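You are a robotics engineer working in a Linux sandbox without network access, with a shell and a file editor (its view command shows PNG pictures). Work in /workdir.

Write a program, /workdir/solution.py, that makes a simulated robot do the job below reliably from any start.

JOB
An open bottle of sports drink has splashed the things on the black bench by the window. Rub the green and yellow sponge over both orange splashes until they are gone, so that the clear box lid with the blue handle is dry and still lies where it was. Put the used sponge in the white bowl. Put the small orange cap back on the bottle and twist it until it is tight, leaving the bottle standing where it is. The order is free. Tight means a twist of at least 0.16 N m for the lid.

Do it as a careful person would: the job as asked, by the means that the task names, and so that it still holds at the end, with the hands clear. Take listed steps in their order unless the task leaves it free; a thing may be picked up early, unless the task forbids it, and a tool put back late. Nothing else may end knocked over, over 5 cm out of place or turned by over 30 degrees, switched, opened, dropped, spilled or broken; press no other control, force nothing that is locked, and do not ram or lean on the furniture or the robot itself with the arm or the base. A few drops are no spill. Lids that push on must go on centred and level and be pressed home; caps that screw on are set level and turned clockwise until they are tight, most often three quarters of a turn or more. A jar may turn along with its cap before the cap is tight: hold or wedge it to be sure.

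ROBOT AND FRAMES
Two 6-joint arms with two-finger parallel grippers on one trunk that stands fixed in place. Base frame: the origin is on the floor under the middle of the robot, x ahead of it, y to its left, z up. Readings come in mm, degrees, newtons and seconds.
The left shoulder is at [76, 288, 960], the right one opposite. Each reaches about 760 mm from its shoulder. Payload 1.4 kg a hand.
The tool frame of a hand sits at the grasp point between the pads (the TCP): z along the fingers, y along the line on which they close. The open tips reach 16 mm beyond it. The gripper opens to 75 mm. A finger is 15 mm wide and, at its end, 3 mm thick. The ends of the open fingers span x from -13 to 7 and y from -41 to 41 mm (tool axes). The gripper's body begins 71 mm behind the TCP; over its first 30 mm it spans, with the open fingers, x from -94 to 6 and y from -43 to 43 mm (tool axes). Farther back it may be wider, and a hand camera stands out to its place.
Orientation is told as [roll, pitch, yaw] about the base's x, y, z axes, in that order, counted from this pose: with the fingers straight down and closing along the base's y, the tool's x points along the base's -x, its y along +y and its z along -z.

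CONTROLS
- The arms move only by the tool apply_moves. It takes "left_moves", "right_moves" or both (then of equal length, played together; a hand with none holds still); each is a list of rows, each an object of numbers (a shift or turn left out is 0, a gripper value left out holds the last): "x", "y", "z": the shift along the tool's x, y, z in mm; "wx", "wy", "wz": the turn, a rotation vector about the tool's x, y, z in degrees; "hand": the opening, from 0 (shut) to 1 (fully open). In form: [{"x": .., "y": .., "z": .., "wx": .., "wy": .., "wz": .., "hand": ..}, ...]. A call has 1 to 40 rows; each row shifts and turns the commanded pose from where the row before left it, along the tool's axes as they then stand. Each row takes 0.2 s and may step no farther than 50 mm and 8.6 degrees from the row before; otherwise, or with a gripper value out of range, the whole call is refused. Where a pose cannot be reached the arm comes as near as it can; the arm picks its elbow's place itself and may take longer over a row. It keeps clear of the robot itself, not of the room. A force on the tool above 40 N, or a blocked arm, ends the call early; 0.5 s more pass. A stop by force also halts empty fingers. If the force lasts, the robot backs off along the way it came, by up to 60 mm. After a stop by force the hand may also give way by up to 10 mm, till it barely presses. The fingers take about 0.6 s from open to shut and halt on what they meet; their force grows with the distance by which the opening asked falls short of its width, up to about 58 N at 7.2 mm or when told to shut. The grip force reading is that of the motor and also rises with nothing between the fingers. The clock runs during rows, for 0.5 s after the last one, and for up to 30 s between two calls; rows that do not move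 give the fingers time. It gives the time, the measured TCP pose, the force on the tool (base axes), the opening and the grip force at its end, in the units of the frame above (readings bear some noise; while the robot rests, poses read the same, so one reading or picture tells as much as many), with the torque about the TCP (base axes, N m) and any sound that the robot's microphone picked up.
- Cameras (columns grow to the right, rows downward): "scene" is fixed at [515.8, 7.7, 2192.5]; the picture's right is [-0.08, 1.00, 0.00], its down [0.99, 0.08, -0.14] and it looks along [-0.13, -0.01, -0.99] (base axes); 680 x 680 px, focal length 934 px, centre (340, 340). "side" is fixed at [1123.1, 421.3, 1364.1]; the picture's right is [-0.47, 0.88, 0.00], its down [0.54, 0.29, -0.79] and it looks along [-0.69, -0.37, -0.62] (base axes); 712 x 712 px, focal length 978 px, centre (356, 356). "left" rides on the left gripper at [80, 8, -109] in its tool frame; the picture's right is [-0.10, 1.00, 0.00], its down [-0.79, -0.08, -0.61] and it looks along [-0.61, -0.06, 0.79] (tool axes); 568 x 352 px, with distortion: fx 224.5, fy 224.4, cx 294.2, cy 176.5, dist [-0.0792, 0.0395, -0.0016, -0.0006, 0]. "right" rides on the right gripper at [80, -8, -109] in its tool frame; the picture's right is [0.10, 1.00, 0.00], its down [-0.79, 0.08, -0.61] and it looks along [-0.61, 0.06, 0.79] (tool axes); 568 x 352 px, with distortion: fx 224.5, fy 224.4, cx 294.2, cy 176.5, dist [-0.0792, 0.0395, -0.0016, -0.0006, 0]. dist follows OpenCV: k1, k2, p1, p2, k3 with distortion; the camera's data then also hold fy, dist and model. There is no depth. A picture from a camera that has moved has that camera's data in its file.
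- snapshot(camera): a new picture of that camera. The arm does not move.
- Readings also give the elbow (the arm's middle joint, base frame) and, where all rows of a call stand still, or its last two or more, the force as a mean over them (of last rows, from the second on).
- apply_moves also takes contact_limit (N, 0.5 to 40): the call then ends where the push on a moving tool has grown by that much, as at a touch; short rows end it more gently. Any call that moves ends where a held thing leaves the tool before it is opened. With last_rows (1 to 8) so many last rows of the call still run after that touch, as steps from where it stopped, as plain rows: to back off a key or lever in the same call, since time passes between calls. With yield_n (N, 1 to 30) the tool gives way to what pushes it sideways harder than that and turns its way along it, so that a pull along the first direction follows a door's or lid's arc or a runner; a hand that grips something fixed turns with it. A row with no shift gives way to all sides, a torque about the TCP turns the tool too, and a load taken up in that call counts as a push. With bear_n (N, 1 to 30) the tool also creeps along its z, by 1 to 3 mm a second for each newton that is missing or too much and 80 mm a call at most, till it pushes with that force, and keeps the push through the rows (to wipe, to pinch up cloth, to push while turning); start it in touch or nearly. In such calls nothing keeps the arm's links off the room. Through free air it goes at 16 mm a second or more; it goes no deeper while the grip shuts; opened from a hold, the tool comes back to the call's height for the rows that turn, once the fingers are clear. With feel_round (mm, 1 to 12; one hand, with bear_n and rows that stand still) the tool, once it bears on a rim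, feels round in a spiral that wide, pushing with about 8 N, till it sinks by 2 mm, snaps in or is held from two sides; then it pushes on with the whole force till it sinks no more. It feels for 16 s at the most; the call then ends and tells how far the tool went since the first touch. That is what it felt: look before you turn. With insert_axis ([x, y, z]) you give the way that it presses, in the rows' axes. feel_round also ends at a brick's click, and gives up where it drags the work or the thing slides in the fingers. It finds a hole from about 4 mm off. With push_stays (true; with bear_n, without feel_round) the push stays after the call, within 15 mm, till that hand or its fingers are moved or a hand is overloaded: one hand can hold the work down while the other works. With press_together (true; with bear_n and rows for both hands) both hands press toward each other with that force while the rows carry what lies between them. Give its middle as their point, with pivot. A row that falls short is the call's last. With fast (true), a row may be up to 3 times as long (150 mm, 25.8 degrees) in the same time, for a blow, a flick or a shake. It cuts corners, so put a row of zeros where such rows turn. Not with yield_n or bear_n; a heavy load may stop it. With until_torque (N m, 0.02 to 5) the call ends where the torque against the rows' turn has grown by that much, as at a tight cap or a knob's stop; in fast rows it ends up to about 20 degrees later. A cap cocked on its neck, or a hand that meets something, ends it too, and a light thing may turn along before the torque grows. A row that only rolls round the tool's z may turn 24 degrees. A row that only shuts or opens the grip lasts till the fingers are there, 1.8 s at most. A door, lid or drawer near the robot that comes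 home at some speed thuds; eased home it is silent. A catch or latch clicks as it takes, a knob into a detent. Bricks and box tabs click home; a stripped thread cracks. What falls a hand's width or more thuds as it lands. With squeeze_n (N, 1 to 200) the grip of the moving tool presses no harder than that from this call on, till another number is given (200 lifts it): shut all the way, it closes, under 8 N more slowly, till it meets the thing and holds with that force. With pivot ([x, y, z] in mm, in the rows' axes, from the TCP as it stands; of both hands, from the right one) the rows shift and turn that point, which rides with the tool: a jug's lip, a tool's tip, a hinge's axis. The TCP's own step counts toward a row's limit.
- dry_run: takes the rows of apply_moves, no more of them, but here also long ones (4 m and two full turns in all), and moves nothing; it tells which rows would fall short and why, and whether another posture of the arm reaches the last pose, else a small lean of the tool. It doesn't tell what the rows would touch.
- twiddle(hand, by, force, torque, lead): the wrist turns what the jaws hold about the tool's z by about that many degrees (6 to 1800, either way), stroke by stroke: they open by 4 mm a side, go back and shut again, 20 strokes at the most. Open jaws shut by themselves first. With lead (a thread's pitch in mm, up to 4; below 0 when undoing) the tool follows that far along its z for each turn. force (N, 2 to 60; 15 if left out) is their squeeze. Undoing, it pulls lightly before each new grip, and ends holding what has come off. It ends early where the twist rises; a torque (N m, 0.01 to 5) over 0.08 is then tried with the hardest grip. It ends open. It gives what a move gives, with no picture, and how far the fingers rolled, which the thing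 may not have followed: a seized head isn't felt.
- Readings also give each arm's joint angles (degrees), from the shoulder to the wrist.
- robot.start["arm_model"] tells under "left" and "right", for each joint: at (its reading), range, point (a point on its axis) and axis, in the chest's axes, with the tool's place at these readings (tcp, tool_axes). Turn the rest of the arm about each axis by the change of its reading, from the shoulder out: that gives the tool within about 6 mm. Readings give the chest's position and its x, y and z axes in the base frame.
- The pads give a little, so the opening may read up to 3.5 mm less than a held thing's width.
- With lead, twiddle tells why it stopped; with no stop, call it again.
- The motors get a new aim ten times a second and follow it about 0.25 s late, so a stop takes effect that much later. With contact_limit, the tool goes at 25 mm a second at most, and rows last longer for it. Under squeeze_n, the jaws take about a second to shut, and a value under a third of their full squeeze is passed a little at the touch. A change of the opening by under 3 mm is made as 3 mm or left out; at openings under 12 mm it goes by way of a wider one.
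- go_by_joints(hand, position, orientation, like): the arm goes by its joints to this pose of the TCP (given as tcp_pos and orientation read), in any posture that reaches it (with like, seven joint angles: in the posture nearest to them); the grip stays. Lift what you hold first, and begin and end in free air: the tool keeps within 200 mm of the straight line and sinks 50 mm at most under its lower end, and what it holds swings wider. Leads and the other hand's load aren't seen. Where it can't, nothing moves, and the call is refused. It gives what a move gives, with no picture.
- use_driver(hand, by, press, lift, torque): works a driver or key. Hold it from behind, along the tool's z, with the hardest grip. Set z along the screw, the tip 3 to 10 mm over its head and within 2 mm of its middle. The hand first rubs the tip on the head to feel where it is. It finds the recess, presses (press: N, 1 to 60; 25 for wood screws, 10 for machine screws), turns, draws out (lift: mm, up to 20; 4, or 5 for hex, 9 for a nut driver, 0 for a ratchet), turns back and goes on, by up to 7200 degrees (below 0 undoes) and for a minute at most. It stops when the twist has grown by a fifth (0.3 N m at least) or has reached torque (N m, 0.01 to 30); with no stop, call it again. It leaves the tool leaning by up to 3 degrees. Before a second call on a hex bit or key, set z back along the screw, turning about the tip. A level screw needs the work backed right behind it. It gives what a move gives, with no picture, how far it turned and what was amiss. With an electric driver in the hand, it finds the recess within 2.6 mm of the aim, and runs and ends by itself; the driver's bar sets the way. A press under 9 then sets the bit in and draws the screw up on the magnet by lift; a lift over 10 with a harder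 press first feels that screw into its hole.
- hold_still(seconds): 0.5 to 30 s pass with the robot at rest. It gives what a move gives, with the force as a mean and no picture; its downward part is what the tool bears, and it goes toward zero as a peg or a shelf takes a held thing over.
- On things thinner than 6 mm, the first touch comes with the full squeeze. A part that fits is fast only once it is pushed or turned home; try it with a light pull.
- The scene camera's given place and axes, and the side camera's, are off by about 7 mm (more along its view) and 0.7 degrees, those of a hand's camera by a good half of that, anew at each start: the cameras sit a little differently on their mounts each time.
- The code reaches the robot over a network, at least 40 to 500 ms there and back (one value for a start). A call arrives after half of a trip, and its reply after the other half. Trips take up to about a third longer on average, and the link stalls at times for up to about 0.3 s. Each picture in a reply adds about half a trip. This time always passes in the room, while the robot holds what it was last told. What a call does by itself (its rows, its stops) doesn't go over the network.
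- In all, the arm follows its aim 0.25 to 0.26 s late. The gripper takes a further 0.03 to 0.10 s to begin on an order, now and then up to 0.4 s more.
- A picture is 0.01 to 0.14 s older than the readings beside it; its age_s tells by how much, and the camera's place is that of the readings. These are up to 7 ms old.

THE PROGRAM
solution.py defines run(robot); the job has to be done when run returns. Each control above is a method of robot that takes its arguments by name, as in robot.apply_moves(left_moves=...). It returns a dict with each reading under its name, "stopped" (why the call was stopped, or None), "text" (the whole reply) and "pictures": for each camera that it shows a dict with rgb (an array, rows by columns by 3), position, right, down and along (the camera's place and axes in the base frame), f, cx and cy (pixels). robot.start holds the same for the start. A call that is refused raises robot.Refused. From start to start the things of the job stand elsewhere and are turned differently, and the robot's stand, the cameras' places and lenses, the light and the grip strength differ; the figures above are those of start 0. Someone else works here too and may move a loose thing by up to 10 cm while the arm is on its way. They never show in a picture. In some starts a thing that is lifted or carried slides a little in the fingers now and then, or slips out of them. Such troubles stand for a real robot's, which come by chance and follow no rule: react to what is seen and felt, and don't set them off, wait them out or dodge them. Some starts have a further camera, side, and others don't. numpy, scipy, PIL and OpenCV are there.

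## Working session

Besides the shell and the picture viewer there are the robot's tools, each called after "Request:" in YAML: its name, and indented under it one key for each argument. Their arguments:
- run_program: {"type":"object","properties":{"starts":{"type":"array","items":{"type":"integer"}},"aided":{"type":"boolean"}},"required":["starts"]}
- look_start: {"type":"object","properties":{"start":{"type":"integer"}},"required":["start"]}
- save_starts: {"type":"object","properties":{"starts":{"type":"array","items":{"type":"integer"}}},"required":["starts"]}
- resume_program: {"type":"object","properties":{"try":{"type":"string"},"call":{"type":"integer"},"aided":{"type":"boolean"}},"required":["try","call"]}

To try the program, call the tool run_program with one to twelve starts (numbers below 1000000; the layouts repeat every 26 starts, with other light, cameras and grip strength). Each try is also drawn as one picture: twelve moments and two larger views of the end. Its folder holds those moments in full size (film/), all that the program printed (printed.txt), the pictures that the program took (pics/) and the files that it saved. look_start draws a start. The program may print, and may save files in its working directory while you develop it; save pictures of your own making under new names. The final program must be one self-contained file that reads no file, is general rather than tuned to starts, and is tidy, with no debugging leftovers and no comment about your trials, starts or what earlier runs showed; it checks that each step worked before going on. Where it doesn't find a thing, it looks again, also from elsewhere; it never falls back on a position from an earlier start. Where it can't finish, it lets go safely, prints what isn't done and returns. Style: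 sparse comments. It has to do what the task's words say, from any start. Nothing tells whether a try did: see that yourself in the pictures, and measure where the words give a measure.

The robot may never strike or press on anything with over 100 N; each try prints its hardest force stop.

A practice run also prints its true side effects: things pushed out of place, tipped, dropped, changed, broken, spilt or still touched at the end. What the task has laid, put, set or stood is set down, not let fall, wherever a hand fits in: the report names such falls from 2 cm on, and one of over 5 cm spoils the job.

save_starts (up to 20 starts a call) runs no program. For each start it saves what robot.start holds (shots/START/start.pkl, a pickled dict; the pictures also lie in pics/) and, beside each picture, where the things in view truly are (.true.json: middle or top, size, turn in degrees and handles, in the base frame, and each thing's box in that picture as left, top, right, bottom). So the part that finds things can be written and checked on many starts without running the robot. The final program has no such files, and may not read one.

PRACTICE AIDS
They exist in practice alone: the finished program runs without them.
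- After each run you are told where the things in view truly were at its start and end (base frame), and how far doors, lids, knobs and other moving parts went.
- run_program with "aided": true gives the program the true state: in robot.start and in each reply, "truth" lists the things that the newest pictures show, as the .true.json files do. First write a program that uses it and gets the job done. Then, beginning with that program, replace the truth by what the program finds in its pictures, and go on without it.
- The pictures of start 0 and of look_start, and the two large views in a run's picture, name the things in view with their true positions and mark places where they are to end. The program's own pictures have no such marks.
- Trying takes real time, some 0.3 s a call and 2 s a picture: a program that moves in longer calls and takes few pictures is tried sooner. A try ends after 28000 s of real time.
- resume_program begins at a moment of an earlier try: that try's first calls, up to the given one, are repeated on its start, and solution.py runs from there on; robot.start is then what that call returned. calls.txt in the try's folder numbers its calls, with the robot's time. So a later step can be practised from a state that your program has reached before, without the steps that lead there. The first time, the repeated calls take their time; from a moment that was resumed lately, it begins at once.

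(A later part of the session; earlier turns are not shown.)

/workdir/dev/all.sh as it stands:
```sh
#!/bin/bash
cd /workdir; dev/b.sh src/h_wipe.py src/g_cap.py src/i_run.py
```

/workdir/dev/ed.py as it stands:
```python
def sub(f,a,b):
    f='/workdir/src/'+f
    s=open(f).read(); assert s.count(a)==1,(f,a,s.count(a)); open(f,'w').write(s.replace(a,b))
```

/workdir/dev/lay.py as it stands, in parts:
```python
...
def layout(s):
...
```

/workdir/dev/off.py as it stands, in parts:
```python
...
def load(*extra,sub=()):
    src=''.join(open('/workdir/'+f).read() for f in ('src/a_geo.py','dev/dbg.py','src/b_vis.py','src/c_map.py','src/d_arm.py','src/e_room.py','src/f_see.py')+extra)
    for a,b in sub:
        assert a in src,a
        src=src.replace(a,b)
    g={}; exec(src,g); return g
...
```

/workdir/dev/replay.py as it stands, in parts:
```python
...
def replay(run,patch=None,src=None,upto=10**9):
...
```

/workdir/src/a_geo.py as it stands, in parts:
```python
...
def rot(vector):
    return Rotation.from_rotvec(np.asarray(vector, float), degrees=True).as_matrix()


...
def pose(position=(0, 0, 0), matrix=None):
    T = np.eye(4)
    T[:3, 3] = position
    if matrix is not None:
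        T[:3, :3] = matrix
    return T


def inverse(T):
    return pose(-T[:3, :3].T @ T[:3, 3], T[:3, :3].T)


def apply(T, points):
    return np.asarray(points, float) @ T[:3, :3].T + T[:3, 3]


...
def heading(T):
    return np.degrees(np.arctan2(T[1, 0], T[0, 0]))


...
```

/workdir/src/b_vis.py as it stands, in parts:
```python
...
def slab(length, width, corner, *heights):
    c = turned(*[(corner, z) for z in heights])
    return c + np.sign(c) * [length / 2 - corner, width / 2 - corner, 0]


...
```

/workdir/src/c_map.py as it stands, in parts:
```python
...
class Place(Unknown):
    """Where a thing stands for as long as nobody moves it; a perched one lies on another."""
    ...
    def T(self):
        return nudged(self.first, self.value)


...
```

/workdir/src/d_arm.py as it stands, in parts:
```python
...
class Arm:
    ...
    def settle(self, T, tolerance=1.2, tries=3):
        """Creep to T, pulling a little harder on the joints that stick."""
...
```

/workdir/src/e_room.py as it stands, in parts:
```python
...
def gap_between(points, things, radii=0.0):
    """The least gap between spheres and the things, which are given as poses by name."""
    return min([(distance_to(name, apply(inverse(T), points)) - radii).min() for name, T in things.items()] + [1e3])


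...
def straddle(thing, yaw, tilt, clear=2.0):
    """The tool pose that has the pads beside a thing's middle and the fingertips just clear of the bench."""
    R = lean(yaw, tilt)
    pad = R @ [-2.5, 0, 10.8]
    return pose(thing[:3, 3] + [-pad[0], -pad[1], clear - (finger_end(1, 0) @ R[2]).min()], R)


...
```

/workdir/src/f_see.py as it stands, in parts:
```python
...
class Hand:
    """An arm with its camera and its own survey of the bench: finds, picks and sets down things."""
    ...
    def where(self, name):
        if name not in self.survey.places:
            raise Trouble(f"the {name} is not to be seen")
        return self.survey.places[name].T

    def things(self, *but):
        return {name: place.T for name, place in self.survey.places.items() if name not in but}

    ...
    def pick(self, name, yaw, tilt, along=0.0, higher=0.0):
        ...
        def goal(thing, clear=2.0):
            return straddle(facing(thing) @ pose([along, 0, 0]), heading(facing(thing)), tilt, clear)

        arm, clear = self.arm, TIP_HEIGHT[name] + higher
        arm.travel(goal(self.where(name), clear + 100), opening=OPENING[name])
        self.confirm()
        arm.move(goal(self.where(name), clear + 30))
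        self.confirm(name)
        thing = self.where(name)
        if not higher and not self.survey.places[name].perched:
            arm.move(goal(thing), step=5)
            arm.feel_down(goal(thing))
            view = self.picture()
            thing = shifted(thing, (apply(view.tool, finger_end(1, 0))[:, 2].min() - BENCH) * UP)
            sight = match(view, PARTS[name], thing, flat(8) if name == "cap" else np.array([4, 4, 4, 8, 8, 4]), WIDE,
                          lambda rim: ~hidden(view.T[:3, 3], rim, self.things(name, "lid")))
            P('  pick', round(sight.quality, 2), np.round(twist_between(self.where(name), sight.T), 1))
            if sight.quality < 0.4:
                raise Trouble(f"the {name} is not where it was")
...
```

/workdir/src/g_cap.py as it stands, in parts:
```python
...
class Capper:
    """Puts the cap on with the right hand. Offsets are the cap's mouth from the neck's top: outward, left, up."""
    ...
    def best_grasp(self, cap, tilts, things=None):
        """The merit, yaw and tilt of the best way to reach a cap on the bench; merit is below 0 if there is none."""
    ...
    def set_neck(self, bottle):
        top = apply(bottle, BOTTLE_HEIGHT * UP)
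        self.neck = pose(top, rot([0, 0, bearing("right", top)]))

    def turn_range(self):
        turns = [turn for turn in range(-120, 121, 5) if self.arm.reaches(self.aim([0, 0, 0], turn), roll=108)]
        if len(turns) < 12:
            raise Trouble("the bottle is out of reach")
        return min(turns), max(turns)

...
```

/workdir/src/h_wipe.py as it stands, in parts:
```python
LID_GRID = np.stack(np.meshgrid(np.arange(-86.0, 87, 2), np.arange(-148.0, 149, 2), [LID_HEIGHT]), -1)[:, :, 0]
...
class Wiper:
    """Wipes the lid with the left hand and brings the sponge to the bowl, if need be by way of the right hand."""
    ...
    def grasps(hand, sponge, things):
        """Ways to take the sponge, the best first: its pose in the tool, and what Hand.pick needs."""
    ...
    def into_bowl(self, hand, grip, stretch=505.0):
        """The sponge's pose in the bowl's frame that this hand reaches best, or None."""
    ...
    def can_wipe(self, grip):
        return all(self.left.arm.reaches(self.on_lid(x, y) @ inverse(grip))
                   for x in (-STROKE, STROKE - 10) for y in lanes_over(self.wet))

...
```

View /workdir/runs/036_start275/film.png

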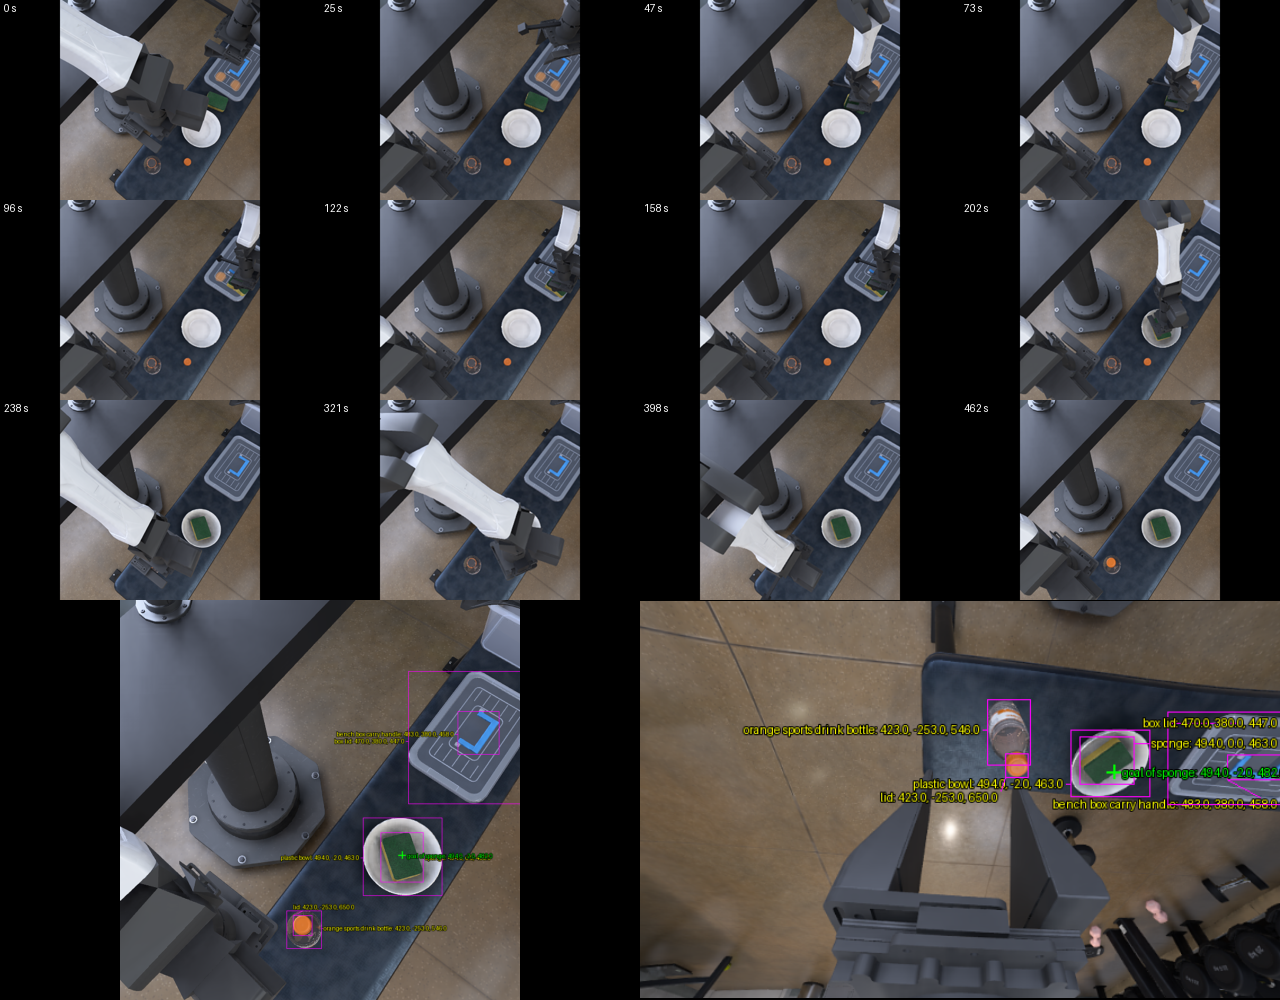

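```bash
cd /workdir; sed -n 85,175p runs/036_start275/log.txt | cut -c1-260
```

```text
    pred lid 0.93 37 39 [ 0.5  0.4  0.3 -0.8  2.3 -1.7]
   tone left [0.08 0.42 0.43 0.43] 0.39 83.0
   tone scene [0.41 0.46 0.47 0.47] 0.27 98.0
WET 960 0 [-100. -106.]
grasp left [14. 25.  0.  0.] 17 17
#21  l 13  t38 [473.8 150.4 774.1] [0.6 -25.5 12.2] F [7 -2.6 -2.9] M [-0.01 0.13 -0.1] op 74.9 0.0  (482,151,456) (494,-2,463,-90,0) 
#22  l 10  t41 [474.8 149.2 568.1] [0.7 -25.4 12.2] F [-2.2 0.3 2.6] M [0 0.06 0.03] op 74.9 0.1  (482,151,456) (494,-2,463,-90,0) 
#23 snap left
    pred sponge 0.98 47 48 [-0.3  0.9  0.2 -5.2 -3.8  7.5]
    pred cap 0.0 0 0 [0. 0. 0. 0. 0. 0.]
    cand cap 0.63 0.57 [425. 284.] False
    cand cap 0.51 0.4 [508. 290.] False
    pred bottle 0.0 0 0 [0. 0. 0. 0. 0. 0.]
    pred lid 0.56 29 52 [-0.2 -1.2  0.5  0.3  0.9 -1.4]
    cand lid 0.76 0.75 [458. 369.] True
    cand lid 0.4 0.2 [485. 456.] False
    pred bowl 0.79 19 23 [-0.3 -0.5  0.1  0.1 -2.6  2.3]
#24  l 6  t44 [471.9 147.9 499.6] [0.3 -26.1 12.3] F [-2.5 1.2 4.1] M [0.01 0.08 -0.02] op 74.9 0.1  (482,151,456) (494,-2,463,-90,0) 
#25 snap left
    pred sponge 0.98 47 48 [-0.2  0.9 -0.  -4.4 -4.4  3.2]
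    pred cap 0.0 0 0 [0. 0. 0. 0. 0. 0.]
    cand cap 0.45 0.57 [509. 291.] False
    cand cap 0.41 0.45 [424. 285.] False
    pred bottle 0.0 0 0 [0. 0. 0. 0. 0. 0.]
    pred lid 0.72 29 35 [-0.2 -0.4 -0.3 -2.9 -4.5  1.7]
    pred bowl 0.79 19 24 [-0.4 -0.5 -0.9 -1.  -2.4  0. ]
#26  l 11  t47 [478.3 139.2 466.4] [-1.3 -27.3 12.7] F [-1.9 0.6 5.4] M [0.04 0.05 -0.02] op 74.9 0.7  (487,134,471) (494,-2,463,-90,0) 
#27  l 3  t48 [474.2 140.1 466.3] [-1.3 -26.7 12.5] F [2.9 -2.4 -1.3] M [-0.08 -0.01 0.01] op 74.9 0.7  (485,136,470) (494,-2,463,-90,0) 
   feel [ 2.7 -5.   4.4]
#28  l 3  t50 [474.7 139.7 465.9] [-1.4 -26.9 12.5] F [-1.5 -0.9 4.3] M [-0.08 0.01 -0.02] op 74.9 0.3  (486,135,471) (494,-2,463,-90,0) 
   feel [ 3.2 -5.4  4. ]
#29 snap left
  pick 0.16 [-0.7  2.6  2.9  1.3 -5.5  7.8]
TROUBLE the sponge is not where it was
#30 hold_still r 0 {'seconds': 0.5} t52 [327.5 -330.8 847.1] [-0.1 0.6 0] F [-1.1 0.3 0.3] M [0.02 0.04 -0.01] op 75.1 0.0  (486,135,471) (494,-2,463,-90,0) 
#31 go_by_joints l 0 {'hand': 'left', 'position': [474.6, 139.7, 465.9], 'orientation': [-1.4, -26.9, 12.5], 'like': [23.4, 95.8, 0.0, 74.4, -13.3, 104.2, 32.7]} t52 [479.2 134.9 468.1] [-2.8 -27.4 12.8] F [2.5 -1.3 -3.8] M [-0.03 -0.04 -0.04] op 74.9 0.4  (48
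#32  l 1  t54 [479 135.1 467.9] [-2.7 -27.4 12.8] F [1.2 -2.1 -0.1] M [-0.02 0 0] op 74.9 0.7  (488,131,473) (494,-2,463,-90,0) 
#33  l 8  t56 [476 138.6 505.1] [-2.1 -27.3 12.9] F [2.9 -1.3 -6.2] M [-0.05 0 0.05] op 74.9 0.1  (482,151,456) (494,-2,463,-90,0) 
#34 snap left
    pred bowl 0.83 20 24 [-0.4  0.1  0.5  0.3  1.7  0.2]
    pred sponge 0.95 42 44 [-0.1  1.1  1.  -3.4 -1.4  3.6]
    pred cap 0.0 0 0 [0. 0. 0. 0. 0. 0.]
    cand cap 0.48 0.35 [425. 288.] False
    cand cap 0.45 0.55 [509. 294.] False
    pred bottle 0.0 0 0 [0. 0. 0. 0. 0. 0.]
    pred lid 0.55 22 26 [-0.  -0.   0.2 -3.1 -1.1  2.2]
    cand lid 0.53 0.57 [458. 369.] True
    cand lid 0.41 0.25 [470. 276.] False
#35 snap scene
    pred bowl 1.0 60 60 [ 0.1  0.   0.6  0.7 -4.3  1.9]
    pred sponge 0.16 3 3 [-0.   0.1  0.6  2.5  0.2  0.2]
    pred cap 1.0 40 40 [ 0.3 -0.2 -0.1  1.5  0.2 -1. ]
    pred bottle 1.0 40 40 [ 0.2  0.   0.1  0.3 -0.7  4. ]
    pred lid 0.69 36 52 [-1.2  0.2 -0.6  2.2  0.9 -2.4]
grasp left [15. 25.  0.  0.] 17 17
#36  l 13  t61 [474.6 139 774.4] [-2.2 -27.4 12.9] F [0.7 0.2 -2.2] M [-0.04 0 -0.06] op 74.9 0.0  (482,151,456) (494,-2,463,-90,0) 
#37  l 2  t62 [471.6 145.5 775.9] [0 -26.3 13] F [-3.9 1.8 1.7] M [-0.02 -0.05 -0.06] op 74.9 0.1  (482,151,456) (494,-2,463,-90,0) 
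#38  l 10  t65 [470.9 144.3 570.7] [0.2 -25.9 13.2] F [-4.1 2 3.8] M [0.03 0 0.01] op 74.9 0.0  (482,151,456) (494,-2,463,-90,0) 
#39 snap left
    pred sponge 1.0 48 48 [-0.3  1.3  0.1 -4.   1.3  5.4]
    pred cap 0.0 0 0 [0. 0. 0. 0. 0. 0.]
    cand cap 0.53 0.47 [422. 286.] False
    cand cap 0.52 0.45 [506. 292.] False
    pred bottle 0.0 0 0 [0. 0. 0. 0. 0. 0.]
    pred lid 0.65 34 52 [-0.2 -0.2  0.7 -1.9  0.5  1. ]
    pred bowl 0.77 20 26 [-0.   0.5  0.2  3.  -0.6 -0.9]
#40  l 6  t67 [470.2 147 501.1] [0.5 -25.9 13.1] F [-2.5 0.6 4] M [0 0.06 0] op 74.9 0.0  (482,151,456) (494,-2,463,-90,0) 
#41 snap left
    pred sponge 0.98 47 48 [-0.1  0.9  0.  -3.1 -0.4  1.7]
    pred cap 0.0 0 0 [0. 0. 0. 0. 0. 0.]
    cand cap 0.46 0.57 [510. 280.] False
    cand cap 0.42 0.4 [425. 286.] False
    pred bottle 0.0 0 0 [0. 0. 0. 0. 0. 0.]
    pred lid 0.72 29 36 [-0.1 -0.4 -0.  -2.5 -0.8  1. ]
    pred bowl 0.79 19 24 [-0.4 -0.4  0.1  0.6  0.4 -0.9]
#42  l 11  t71 [470.6 144 464] [0.2 -26.2 13.3] F [-4.5 2.1 6.3] M [-0.05 -0.01 -0.08] op 74.9 0.0  (482,151,456) (494,-2,463,-90,0) 
#43  l 3  t72 [464.5 148.6 459] [0.9 -25.2 12.9] F [-1.4 0.2 3.4] M [-0.08 -0.02 -0.01] op 74.7 0.0  (482,151,456) (494,-2,463,-90,0) 
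   feel [-6.   3.1 -4.2]
#44  l 3  t74 [464.6 147.4 459.2] [1.4 -24.6 12.6] F [-3.1 1.1 8.1] M [-0.21 -0.03 -0.04] op 74.5 0.0  (482,151,456) (494,-2,463,-90,0) 
   feel [-5.9  1.9 -4. ]
#45 snap left
  pick 0.97 [ 0.   0.4 -0.2 -3.7 -1.7 -0.9]
#46  l 8  t76 [469.6 146.9 468.8] [0.6 -25.8 13.3] F [2.4 -1.9 -4.2] M [0.02 0.01 0.01] op 74.9 0.0  (480,153,456) (494,-2,463,-90,0) 
#47  l 2  t78 [466.7 146.4 467.6] [0.7 -25.5 13] F [0.5 0.5 -1.4] M [0.04 -0.03 0.01] op 74.9 0.1  (480,153,456) (494,-2,463,-90,0) 
#48  l 5  t79 [471.3 145.6 469.5] [0.3 -26 13.1] F [0.3 -1 -2.9] M [0.02 0.02 0] op 74.9 0.1  (480,153,456) (494,-2,463,-90,0) 
#49  l 1 {'squeeze_n': 7.0} t82 [472.5 145 470.2] [0.2 -26.2 13.1] F [-0.2 0.2 0.3] M [0.02 0.07 0.03] op 52.7 4.8  (481,151,456) (494,-2,463,-90,0) 
  grip [-0.2 -0.  -0.6] 52.7
#50  l 6  t84 [470.1 145.4 487.5] [0.4 -25.8 12.9] F [1.1 -0.5 -3.9] M [-0.05 0.01 0.02] op 52.4 4.6  (479,152,472) (494,-2,463,-90,0) 
#51  l 5  t85 [467.4 146.5 515.2] [0.7 -25.4 12.7] F [0.9 0.1 -3.2] M [-0.07 -0.03 -0.01] op 52.4 4.2  (476,153,500) (494,-2,463,-90,0) 
#52  l 12  t89 [432 399.5 515.8] [1.6 -25.7 -1.9] F [-0.4 -1.1 -2] M [0 -0.03 0.06] op 52.4 4.3  (442,395,501) (494,-2,463,-90,0) 
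#53  l 2  t90 [433.6 399.1 516.1] [1.5 -25.7 -2.1] F [-1.4 -1.3 -0.7] M [0.02 -0.05 0.06] op 52.4 4.2  (444,395,502) (494,-2,463,-90,0) 
```

```bash
cd /workdir; cat dev/replay.py dev/off.py; ls runs | tail -40
```

```text
import os,sys
os.chdir('/workdir/dev')
def replay(run,patch=None,src=None,upto=10**9):
    s=open(src or f'/workdir/runs/{run}/solution.py').read().replace('RESUME=None',f'RESUME=({run!r},{upto})').replace("open('rec.pkl','wb')","open('/dev/null','wb')").replace("s.keep('start',{},s.start)","s.keep=lambda *a:None")
    g={}; exec(s,g)
    if patch: patch(g)
    class End(BaseException): pass
    class Dummy:
        Refused=RuntimeError
        def __getattr__(s,n): raise End()
    try: g['run'](Dummy())
    except End: pass
    return g
import sys,os
os.chdir('/workdir/dev')
def load(*extra,sub=()):
    src=''.join(open('/workdir/'+f).read() for f in ('src/a_geo.py','dev/dbg.py','src/b_vis.py','src/c_map.py','src/d_arm.py','src/e_room.py','src/f_see.py')+extra)
    for a,b in sub:
        assert a in src,a
        src=src.replace(a,b)
    g={}; exec(src,g); return g
class Feed:
    """replays snapshots only"""
    def __init__(s,R):
        s.R=R; s.start=R[0][2]; s.i=0; s.truth={}; s.see(s.start); s.last=s.start
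    def see(s,r):
        for t in r.get('truth') or []: s.truth[t['name']]=t
    def step(s,L):
        while True:
            s.i+=1; n,k,r=s.R[s.i]; s.see(r)
            if n=='snapshot': s.pic=r; return
            s.last=r
            for a in L.arms.values(): a.note(r)
    def snapshot(s,camera): return s.pic
032_start108
032_start109
032_start110
032_start111
032_start112
032_start113
032_start114
032_start115
032_start116
032_start37
033_start107
033_start113
033_start114
033_start116
033_start137
033_start2
034_start132
034_start135
034_start138
034_start139
034_start140
034_start141
034_start142
034_start163
035_start141
035_start143
035_start144
035_start145
035_start147
035_start148
035_start149
035_start163
036_start273
036_start274
036_start275
036_start277
036_start279
036_start281
036_start282
036_start283
```

```bash
cd /workdir/dev; cat > t31.py <<'E'
import sys,glob,os
from replay import replay
import numpy as np
def patch(g):
    H=g['Hand']; old=H.confirm; g['P']=lambda *a:None
    def confirm(self,*needed):
        old(self,*needed)
        for n in needed:
            if n in('sponge','cap'):
                v=self.arm.last_view; T=self.where(n)
                s=g['match'](v,g['PARTS'][n],T,g['flat'](4))
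                R=self.arm.T[:3,:3]
                print('  ',n,'resid lateral %.1f along %.1f'%((s.T-T)[:3,3]@R[:,1],(s.T-T)[:3,3]@R[:,0]),'q %.2f'%s.quality,'hand lateral %.1f'%((self.arm.T-T)[:3,3]@R[:,1]),'slack',np.round(v.slack.value,1))
    H.confirm=confirm
for d in sys.argv[1:]:
    print(d); 
    try: replay(d,patch)
    except Exception as e: print('ERR',e)
E
time python t31.py $(ls ../runs | grep '^036') 2>&1 | grep -v trouble
```

```text
036_start273
   sponge resid lateral 0.4 along 0.2 q 0.79 hand lateral 2.2 slack [ 0.  -0.1  0.   1.1  1.6 -1.1]
   cap resid lateral 0.4 along -0.1 q 0.75 hand lateral -0.1 slack [-0.   0.   0.   0.2 -0.7  0.3]
036_start274
   sponge resid lateral -0.1 along 0.2 q 0.88 hand lateral 1.9 slack [ 0.  -0.1  0.   0.9  1.6 -0.1]
   cap resid lateral 0.3 along 0.0 q 0.65 hand lateral -0.3 slack [-0.   0.  -0.   0.1 -0.6  0.5]
036_start275
   sponge resid lateral 0.1 along 0.0 q 0.73 hand lateral 2.7 slack [-0.1  0.   0.1  0.8  2.1 -0.2]
   sponge resid lateral 0.1 along 0.1 q 0.85 hand lateral 1.4 slack [-0.1 -0.1 -0.   0.8 -0.  -0.2]
   cap resid lateral 0.4 along -0.0 q 1.00 hand lateral -2.4 slack [ 0.1  0.1 -0.1 -0.8 -1.8  1.7]
   cap resid lateral 0.0 along -0.1 q 0.88 hand lateral -0.8 slack [ 0.   0.   0.  -0.1  0.5 -0.3]
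036_start277
   sponge resid lateral 0.5 along 0.1 q 0.69 hand lateral 2.8 slack [ 0.1 -0.1  0.   0.8  2.4 -0.9]
   cap resid lateral 0.0 along -0.0 q 0.88 hand lateral 1.6 slack [ 0.   0.   0.  -0.3 -0.2 -0.1]
036_start279
   sponge resid lateral -1.1 along 0.7 q 0.52 hand lateral 0.5 slack [ 0.1 -0.1 -0.2  0.1  0.4  0.4]
   cap resid lateral 0.3 along -0.1 q 0.80 hand lateral -2.3 slack [-0.   0.  -0.   0.2 -1.3  0.3]
036_start281
   sponge resid lateral 0.1 along 0.1 q 0.83 hand lateral 0.7 slack [-0.  -0.1 -0.   1.   0.6 -0.6]
   cap resid lateral 0.0 along -0.0 q 0.93 hand lateral 1.0 slack [-0.1  0.   0.  -0.6  0.3  0.6]
   cap resid lateral 0.1 along -0.1 q 0.90 hand lateral 1.0 slack [-0.1  0.1  0.  -0.9  0.6  0.1]
036_start282
   sponge resid lateral 0.4 along 0.3 q 0.69 hand lateral 1.2 slack [-0.1  0.1  0.4  0.9  1.4  0.2]
   cap resid lateral 0.2 along -0.0 q 0.88 hand lateral -1.9 slack [-0.   0.  -0.  -0.1 -1.3  0.5]
036_start283
   sponge resid lateral 0.0 along 0.2 q 0.92 hand lateral 1.2 slack [ 0.1 -0.1  0.   1.9  1.  -0.2]
   cap resid lateral 0.3 along -0.1 q 0.82 hand lateral 1.2 slack [-0.  -0.   0.  -0.1  1.3  0.2]
real	1m30.120s
user	1m26.537s
sys	0m3.305s
```

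```bash
cd /workdir; cat dev/lay.py; ls dev; head -5 runs/036_start275/calls.txt | cut -c1-400; python -c "import pyflakes" ; python - <<'E'
import sys; sys.path.insert(0,'/workdir/dev')
from lay import layout
import numpy as np
for s in range(26):
    T=layout(s); L=T['lid'][:2,3]
    print(s,L,' '.join('%s %s'%(k,np.round(T[k][:2,3]-L)) for k in ('sponge','bowl','bottle','cap')),round(np.degrees(np.arctan2(T['sponge'][1,0],T['sponge'][0,0]))))
E
```

```text
from off import *
import json,numpy as np
globals().update({k:v for k,v in load().items() if not k.startswith('__')})
def layout(s):
    th={}
    for ss in (s%26,s%26+26):
      if ss<40:
        for c in('scene','left','right','side'):
            try:
              for t in json.load(open(f'/workdir/shots/{ss}/pics/000_{c}.true.json'))['things']: th[t['name']]=t
            except FileNotFoundError: pass
    T={k:np.array(th[n]['centre'][:2]) for k,n in dict(bowl='plastic bowl',sponge='sponge',bottle='orange sports drink bottle',cap='lid',lid='box lid').items() if n in th}
    if 'cap' not in T: T['cap']=T['lid']+[60,-530] if 'lid' in T else np.array({18:[530,-200],20:[580,-200]}[s%26])
    T['lid']=T['cap']-[60,-530]
    c=np.array(th['sponge']['corners'])[:,:2]; e=[c[1]-c[0],c[2]-c[1]]; e=max(e,key=np.linalg.norm); yaw=wrap(np.degrees(np.arctan2(e[1],e[0])),180)
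    return {k:pose([*v,440],rot([0,0,yaw if k=='sponge' else 0])) for k,v in T.items()}
if __name__=='__main__':
  for s in range(26):
    T=layout(s); S=T['sponge']; b=np.degrees(np.arctan2(S[1,3]-300,S[0,3]-60)); out=''
    for hand in('left','right'):
      ok=[]
      for tilt in range(-20,61,5):
        st=[]
        for flip in(0,180):
          for off in (0,15,-15):
            R=lean(heading(S)+flip,tilt); G=pose(apply(S,[off,0,14])-R@[-2,0,16],R); p=Posture(hand,G)
            if p.reachable(520): st.append(p.stretch)
        if st: ok.append((min(st),tilt))
      out+=f' {hand} '+(' tilts %d..%d best %.0f'%(min(t for a,t in ok if a<505),max(t for a,t in ok if a<505),min(ok)[0]) if ok and min(ok)[0]<505 else str(np.round(ok[:0]+sorted(ok)[:1])))
    B=T['bowl']; bb=np.degrees(np.arctan2(B[1,3]-300,B[0,3]-60)); bw=[]
    for tilt in range(0,61,10):
        R=lean(bb,tilt); bw.append(int(Posture('left',pose(B[:3,3]+[0,0,20]-R@[-2,0,16],R)).stretch))
    Ld=T['lid']; lw=[]
    for tilt in range(0,61,20):
        R=lean(0,tilt); lw.append(int(Posture('left',pose(apply(Ld,[40,-108,22])-R@[-2,0,16],R)).stretch))
    print(s,np.round(S[:2,3]),'yaw %.0f rel %.0f'%(heading(S),wrap(heading(S)-b,180)),out,'bowl',bw,'wipe',lw)
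all.sh
b.sh
base.py
build.sh
cal.pkl
cal.py
cal2.py
common.py
crop.py
cs.sh
dbg.py
e1.py
e10.py
e11.py
e12.py
e13.py
e14.py
e15.py
e16.py
e17.py
e18.py
e2.py
e3.py
e4.py
e5.py
e6.py
e7.py
e8.py
e9.py
ed.py
f.sh
fault.py
faults.txt
kin.py
lay.py
log.txt
m0.png
m1.png
mm.py
mont.py
off.py
pic.py
replay.py
s.sh
sp.pkl
sum.py
t1.py
t10.py
t11.py
t12.py
t13.py
t14.py
t15.py
t16.py
t17.py
t18.py
t19.py
t2.py
t20.py
t21.py
t22.py
t23.py
t24.py
t25.py
t26.py
t27.py
t28.py
t29.py
t3.py
t30.py
t31.py
t4.py
t5.py
t6.py
t7.py
t8.py
t9.py
taken
tip.py
tip2.py
vis.py
1 2.6 s apply_moves
2 5.1 s apply_moves
3 6.1 s apply_moves
4 6.4 s snapshot
5 7.9 s apply_moves
0 [470. 330.] sponge [ -72. -230.] bowl [ -24. -388.] bottle [ -70. -574.] cap [  60. -530.] 10
1 [470. 330.] sponge [ -18. -240.] bowl [ -22. -391.] bottle [-103. -552.] cap [  60. -530.] 6
2 [470. 380.] sponge [ -23. -234.] bowl [ -29. -398.] bottle [ -73. -589.] cap [  60. -530.] -16
3 [520. 330.] sponge [ -72. -259.] bowl [ -69. -413.] bottle [ -17. -647.] cap [  60. -530.] 45
4 [470. 330.] sponge [  68. -233.] bowl [  28. -398.] bottle [ -33. -570.] cap [  60. -530.] -14
5 [470. 380.] sponge [  21. -247.] bowl [  19. -407.] bottle [ -63. -553.] cap [  60. -530.] -64
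6 [470. 330.] sponge [  83. -229.] bowl [  43. -395.] bottle [ -95. -610.] cap [  60. -530.] 8
7 [420. 380.] sponge [ -36. -239.] bowl [   0. -390.] bottle [ -55. -549.] cap [  60. -530.] 27
8 [420. 380.] sponge [  53. -235.] bowl [  56. -397.] bottle [ -34. -658.] cap [  60. -530.] 35
9 [420. 280.] sponge [  19. -252.] bowl [  32. -404.] bottle [ -14. -557.] cap [  60. -530.] 8
10 [470. 380.] sponge [ -43. -236.] bowl [   0. -390.] bottle [ -62. -543.] cap [  60. -530.] -22
11 [470. 330.] sponge [  40. -231.] bowl [   8. -380.] bottle [ -89. -626.] cap [  60. -530.] -1
12 [470. 280.] sponge [   0. -230.] bowl [   7. -386.] bottle [ -91. -586.] cap [  60. -530.] -90
13 [470. 280.] sponge [  20. -223.] bowl [ -59. -393.] bottle [ -75. -621.] cap [  60. -530.] -6
14 [470. 330.] sponge [  93. -219.] bowl [ -22. -369.] bottle [ -31. -575.] cap [  60. -530.] 0
15 [470. 380.] sponge [  12. -229.] bowl [  24. -382.] bottle [ -45. -633.] cap [  60. -530.] 14
16 [470. 280.] sponge [ -75. -225.] bowl [ -35. -396.] bottle [ -33. -644.] cap [  60. -530.] 16
17 [420. 330.] sponge [  71. -231.] bowl [ -32. -394.] bottle [ -62. -555.] cap [  60. -530.] -3
18 [470. 330.] sponge [ -78. -255.] bowl [  67. -393.] bottle [ -20. -580.] cap [  60. -530.] -74
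19 [470. 330.] sponge [  22. -231.] bowl [ -76. -389.] bottle [ -97. -642.] cap [  60. -530.] -86
20 [520. 330.] sponge [ -32. -235.] bowl [  -1. -399.] bottle [ -27. -618.] cap [  60. -530.] -14
21 [470. 380.] sponge [  78. -239.] bowl [   0. -390.] bottle [ -84. -620.] cap [  60. -530.] -35
22 [470. 380.] sponge [ -30. -238.] bowl [ -12. -386.] bottle [ -32. -601.] cap [  60. -530.] 7
23 [470. 380.] sponge [ -98. -236.] bowl [  -3. -408.] bottle [-105. -641.] cap [  60. -530.] -32
24 [420. 330.] sponge [  54. -240.] bowl [   0. -390.] bottle [ -36. -642.] cap [  60. -530.] -9
25 [420. 330.] sponge [ -78. -238.] bowl [  17. -399.] bottle [ -44. -577.] cap [  60. -530.] -8Traceback (most recent call last):
  File "<string>", line 1, in <module>
    import pyflakes
ModuleNotFoundError: No module named 'pyflakes'
```

```bash
cd /workdir; python - <<'E'
import sys; sys.path.insert(0,'dev')
from ed import sub
sub('src/f_see.py','''        thing = self.where(name)
        if not higher and not''','''        thing = self.where(name)
        arm.settle(goal(thing, clear + 28), 1.5, 2)
        if not higher and not''')
E
dev/all.sh; head -30 dev/t29.py; head -30 dev/t27.py
```

```text
1552 solution.py
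import glob,sys
sys.argv=['','','left']
src=open('t28.py').read().split('for n,(name')[0]; exec(src)
rows=[]
for d in sorted(glob.glob('/workdir/runs/03[1-5]_*')):
  R=[(a,b,{k:v for k,v in c.items() if k!='pictures'}) for a,b,c in recs(d.split('/')[-1])]
  for S in ('left','right'):
    best=None
    for n,(name,k,r) in enumerate(R):
        if name=='start': C=rd(r,S); continue
        if name=='go_by_joints' and k['hand']==S: C=pose(k['position'],Rotation.from_euler('xyz',k['orientation'],degrees=True).as_matrix()@FD)
        if S+'_moves' in k:
            for row in k[S+'_moves']: C=C@pose([row[a] for a in 'xyz'],g['rot']([row[a] for a in ('wx','wy','wz')]))
            q=r[S+'_joint angles']; qc=Posture(S,C).joints; qm=Posture(S,rd(r,S)).joints
            if q[1]>108.5 and (best is None or q[1]>=best[2]): best=(S[0],q[0],q[1],q[3],round(qc[1]-qm[1],1),round(qc[2]-qm[2],1),d[-12:],n)
    if best: rows.append(best)
for r in sorted(rows): print(*r)
from off import load
g=load(); globals().update(g)
for o in OUTLOOKS+[((430,250,830),0,25),REST]:
    p=Posture('left',pose(o[0],lean(o[1],o[2]))); print(o,round(p.stretch),p.joints.round())Traceback (most recent call last):
  File "<stdin>", line 3, in <module>
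  File "/workdir/dev/ed.py", line 3, in sub
    s=open(f).read(); assert s.count(a)==1,(f,a,s.count(a)); open(f,'w').write(s.replace(a,b))
      ~~~~^^^
FileNotFoundError: [Errno 2] No such file or directory: '/workdir/src/src/f_see.py'
```

```bash
cd /workdir; python - <<'E'
import sys; sys.path.insert(0,'dev')
from ed import sub
sub('f_see.py','''        thing = self.where(name)
        if not higher and not''','''        thing = self.where(name)
        arm.settle(goal(thing, clear + 28), 1.5, 2)
        if not higher and not''')
E
dev/all.sh; cd dev; cat > t32.py <<'E'
from off import load
import numpy as np,pickle,collections
g=load('src/h_wipe.py','src/g_cap.py'); globals().update(g); g['P']=lambda *a:None
class Rb: pass
rb=Rb(); rb.start=pickle.load(open('/workdir/shots/0/start.pkl','rb'))
rng=np.random.default_rng(1); C=collections.Counter(); n=0
while n<150:
    lid=np.array([rng.choice([420,470,470,470,470,520]),rng.choice([280,330,330,380])],float)
    U=rng.uniform
    T=dict(lid=lid,sponge=lid+[U(-100,95),U(-260,-220)],bowl=lid+[U(-76,67),U(-413,-369)],bottle=lid+[U(-105,-14),U(-658,-543)],cap=lid+[60,-530])
    T={k:pose([*v,440],rot([0,0,(U(-90,90) if U()<.4 else U(-25,25)) if k=='sponge' else 0])) for k,v in T.items()}
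    if gap_between(apply(T['sponge'],slab(90,60,6,10,30)),{k:T[k] for k in('lid','bowl')})<10: continue
    if np.linalg.norm((T['bowl']-T['bottle'])[:2,3])<84+32+15 or np.linalg.norm((T['bowl']-T['cap'])[:2,3])<84+16+10 or np.linalg.norm((T['cap']-T['bottle'])[:2,3])<70: continue
    n+=1
    L,R=Hand(rb,'left'),Hand(rb,'right')
    for h in (L,R): h.survey.places={k:Place(v) for k,v in T.items()}
    w=Wiper(L,R); w.wet=(abs(LID_GRID[...,1]+102)<30)&(abs(LID_GRID[...,0])<70)
    G=w.grasps(L,L.where('sponge'),L.things('sponge')); tags=[]
    if not G: tags.append('noLgrasp' + ('' if w.grasps(R,L.where('sponge'),L.things('sponge')) else '+noR'))
    elif not any(w.can_wipe(gp) for gp,_ in G): tags.append('regrip-to-wipe')
    elif not any(w.can_wipe(gp) and w.into_bowl(L,gp) is not None for gp,_ in G): tags.append('relay-to-bowl')
    c=Capper(R); a=c.best_grasp(T['cap'],range(0,51,5))
    if a[0]<0: tags.append('capshove')
    R.grip=inverse(straddle(np.eye(4),0,17)); c.set_neck(T['bottle'])
    try: lo,hi=c.turn_range()
    except Trouble: tags.append('bottle')
    for t in tags or ['plain']: C[t]+=1
    if tags: print(tags,{k:np.round(v[:2,3]).tolist() for k,v in T.items()},round(heading(T['sponge'])))
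print(C)
E
time python t32.py
```

```text
1553 solution.py
['capshove'] {'lid': [520.0, 280.0], 'sponge': [471.0, 50.0], 'bowl': [484.0, -112.0], 'bottle': [504.0, -267.0], 'cap': [580.0, -250.0]} 2
['capshove'] {'lid': [520.0, 330.0], 'sponge': [451.0, 109.0], 'bowl': [518.0, -78.0], 'bottle': [472.0, -239.0], 'cap': [580.0, -200.0]} 21
['noLgrasp'] {'lid': [470.0, 280.0], 'sponge': [473.0, 38.0], 'bowl': [403.0, -105.0], 'bottle': [443.0, -310.0], 'cap': [530.0, -250.0]} 61
['capshove'] {'lid': [470.0, 380.0], 'sponge': [452.0, 144.0], 'bowl': [398.0, -3.0], 'bottle': [449.0, -183.0], 'cap': [530.0, -150.0]} 8
['relay-to-bowl'] {'lid': [470.0, 280.0], 'sponge': [520.0, 28.0], 'bowl': [513.0, -130.0], 'bottle': [440.0, -359.0], 'cap': [530.0, -250.0]} -33
['relay-to-bowl'] {'lid': [520.0, 330.0], 'sponge': [573.0, 82.0], 'bowl': [554.0, -60.0], 'bottle': [429.0, -217.0], 'cap': [580.0, -200.0]} -10
['relay-to-bowl'] {'lid': [470.0, 330.0], 'sponge': [456.0, 78.0], 'bowl': [523.0, -82.0], 'bottle': [393.0, -213.0], 'cap': [530.0, -200.0]} 63
['capshove'] {'lid': [520.0, 330.0], 'sponge': [471.0, 81.0], 'bowl': [485.0, -79.0], 'bottle': [482.0, -253.0], 'cap': [580.0, -200.0]} -23
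['relay-to-bowl'] {'lid': [520.0, 280.0], 'sponge': [495.0, 34.0], 'bowl': [569.0, -115.0], 'bottle': [422.0, -271.0], 'cap': [580.0, -250.0]} -19
['noLgrasp+noR'] {'lid': [420.0, 280.0], 'sponge': [411.0, 24.0], 'bowl': [434.0, -106.0], 'bottle': [318.0, -285.0], 'cap': [480.0, -250.0]} 21
['capshove'] {'lid': [470.0, 330.0], 'sponge': [425.0, 103.0], 'bowl': [501.0, -77.0], 'bottle': [438.0, -232.0], 'cap': [530.0, -200.0]} 23
['capshove'] {'lid': [520.0, 380.0], 'sponge': [520.0, 132.0], 'bowl': [469.0, -12.0], 'bottle': [449.0, -206.0], 'cap': [580.0, -150.0]} -23
['relay-to-bowl'] {'lid': [470.0, 280.0], 'sponge': [443.0, 38.0], 'bowl': [522.0, -115.0], 'bottle': [389.0, -376.0], 'cap': [530.0, -250.0]} 51
['relay-to-bowl'] {'lid': [470.0, 280.0], 'sponge': [431.0, 30.0], 'bowl': [501.0, -117.0], 'bottle': [373.0, -335.0], 'cap': [530.0, -250.0]} 39
['noLgrasp+noR'] {'lid': [520.0, 330.0], 'sponge': [560.0, 71.0], 'bowl': [449.0, -81.0], 'bottle': [494.0, -290.0], 'cap': [580.0, -200.0]} 53
['capshove'] {'lid': [470.0, 330.0], 'sponge': [485.0, 106.0], 'bowl': [466.0, -80.0], 'bottle': [450.0, -219.0], 'cap': [530.0, -200.0]} -22
['noLgrasp'] {'lid': [520.0, 280.0], 'sponge': [545.0, 29.0], 'bowl': [581.0, -124.0], 'bottle': [444.0, -265.0], 'cap': [580.0, -250.0]} 21
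['capshove'] {'lid': [470.0, 380.0], 'sponge': [486.0, 143.0], 'bowl': [536.0, 6.0], 'bottle': [456.0, -168.0], 'cap': [530.0, -150.0]} -10
['capshove'] {'lid': [520.0, 330.0], 'sponge': [606.0, 96.0], 'bowl': [496.0, -60.0], 'bottle': [486.0, -237.0], 'cap': [580.0, -200.0]} -11
['noLgrasp'] {'lid': [470.0, 280.0], 'sponge': [495.0, 41.0], 'bowl': [475.0, -124.0], 'bottle': [394.0, -292.0], 'cap': [530.0, -250.0]} 46
['noLgrasp+noR'] {'lid': [470.0, 280.0], 'sponge': [555.0, 28.0], 'bowl': [462.0, -92.0], 'bottle': [388.0, -352.0], 'cap': [530.0, -250.0]} 20
['noLgrasp'] {'lid': [470.0, 330.0], 'sponge': [482.0, 85.0], 'bowl': [426.0, -78.0], 'bottle': [416.0, -220.0], 'cap': [530.0, -200.0]} 66
['noLgrasp+noR'] {'lid': [470.0, 380.0], 'sponge': [543.0, 142.0], 'bowl': [499.0, -3.0], 'bottle': [439.0, -246.0], 'cap': [530.0, -150.0]} 44
['noLgrasp+noR', 'capshove'] {'lid': [520.0, 380.0], 'sponge': [544.0, 143.0], 'bowl': [557.0, 9.0], 'bottle': [499.0, -185.0], 'cap': [580.0, -150.0]} 13
['capshove'] {'lid': [520.0, 330.0], 'sponge': [592.0, 107.0], 'bowl': [466.0, -64.0], 'bottle': [453.0, -233.0], 'cap': [580.0, -200.0]} -5
['noLgrasp+noR'] {'lid': [470.0, 280.0], 'sponge': [555.0, 46.0], 'bowl': [463.0, -113.0], 'bottle': [378.0, -370.0], 'cap': [530.0, -250.0]} 21
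['capshove'] {'lid': [520.0, 380.0], 'sponge': [424.0, 122.0], 'bowl': [517.0, -8.0], 'bottle': [470.0, -177.0], 'cap': [580.0, -150.0]} 24
['capshove'] {'lid': [520.0, 330.0], 'sponge': [547.0, 86.0], 'bowl': [550.0, -60.0], 'bottle': [504.0, -230.0], 'cap': [580.0, -200.0]} -71
['noLgrasp+noR'] {'lid': [520.0, 330.0], 'sponge': [603.0, 93.0], 'bowl': [573.0, -42.0], 'bottle': [497.0, -271.0], 'cap': [580.0, -200.0]} 2
['relay-to-bowl', 'capshove'] {'lid': [520.0, 330.0], 'sponge': [427.0, 108.0], 'bowl': [552.0, -66.0], 'bottle': [495.0, -240.0], 'cap': [580.0, -200.0]} 23
['noLgrasp+noR'] {'lid': [470.0, 380.0], 'sponge': [551.0, 149.0], 'bowl': [427.0, -12.0], 'bottle': [397.0, -264.0], 'cap': [530.0, -150.0]} -80
['noLgrasp+noR'] {'lid': [470.0, 280.0], 'sponge': [526.0, 29.0], 'bowl': [462.0, -122.0], 'bottle': [434.0, -349.0], 'cap': [530.0, -250.0]} -88
['relay-to-bowl'] {'lid': [520.0, 280.0], 'sponge': [439.0, 41.0], 'bowl': [529.0, -96.0], 'bottle': [502.0, -332.0], 'cap': [580.0, -250.0]} -5
['relay-to-bowl', 'capshove'] {'lid': [520.0, 330.0], 'sponge': [525.0, 87.0], 'bowl': [559.0, -79.0], 'bottle': [448.0, -277.0], 'cap': [580.0, -200.0]} 20
Counter({'plain': 116, 'capshove': 15, 'relay-to-bowl': 9, 'noLgrasp+noR': 9, 'noLgrasp': 4})
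real	1m49.865s
user	1m49.169s
sys	0m0.747s
```

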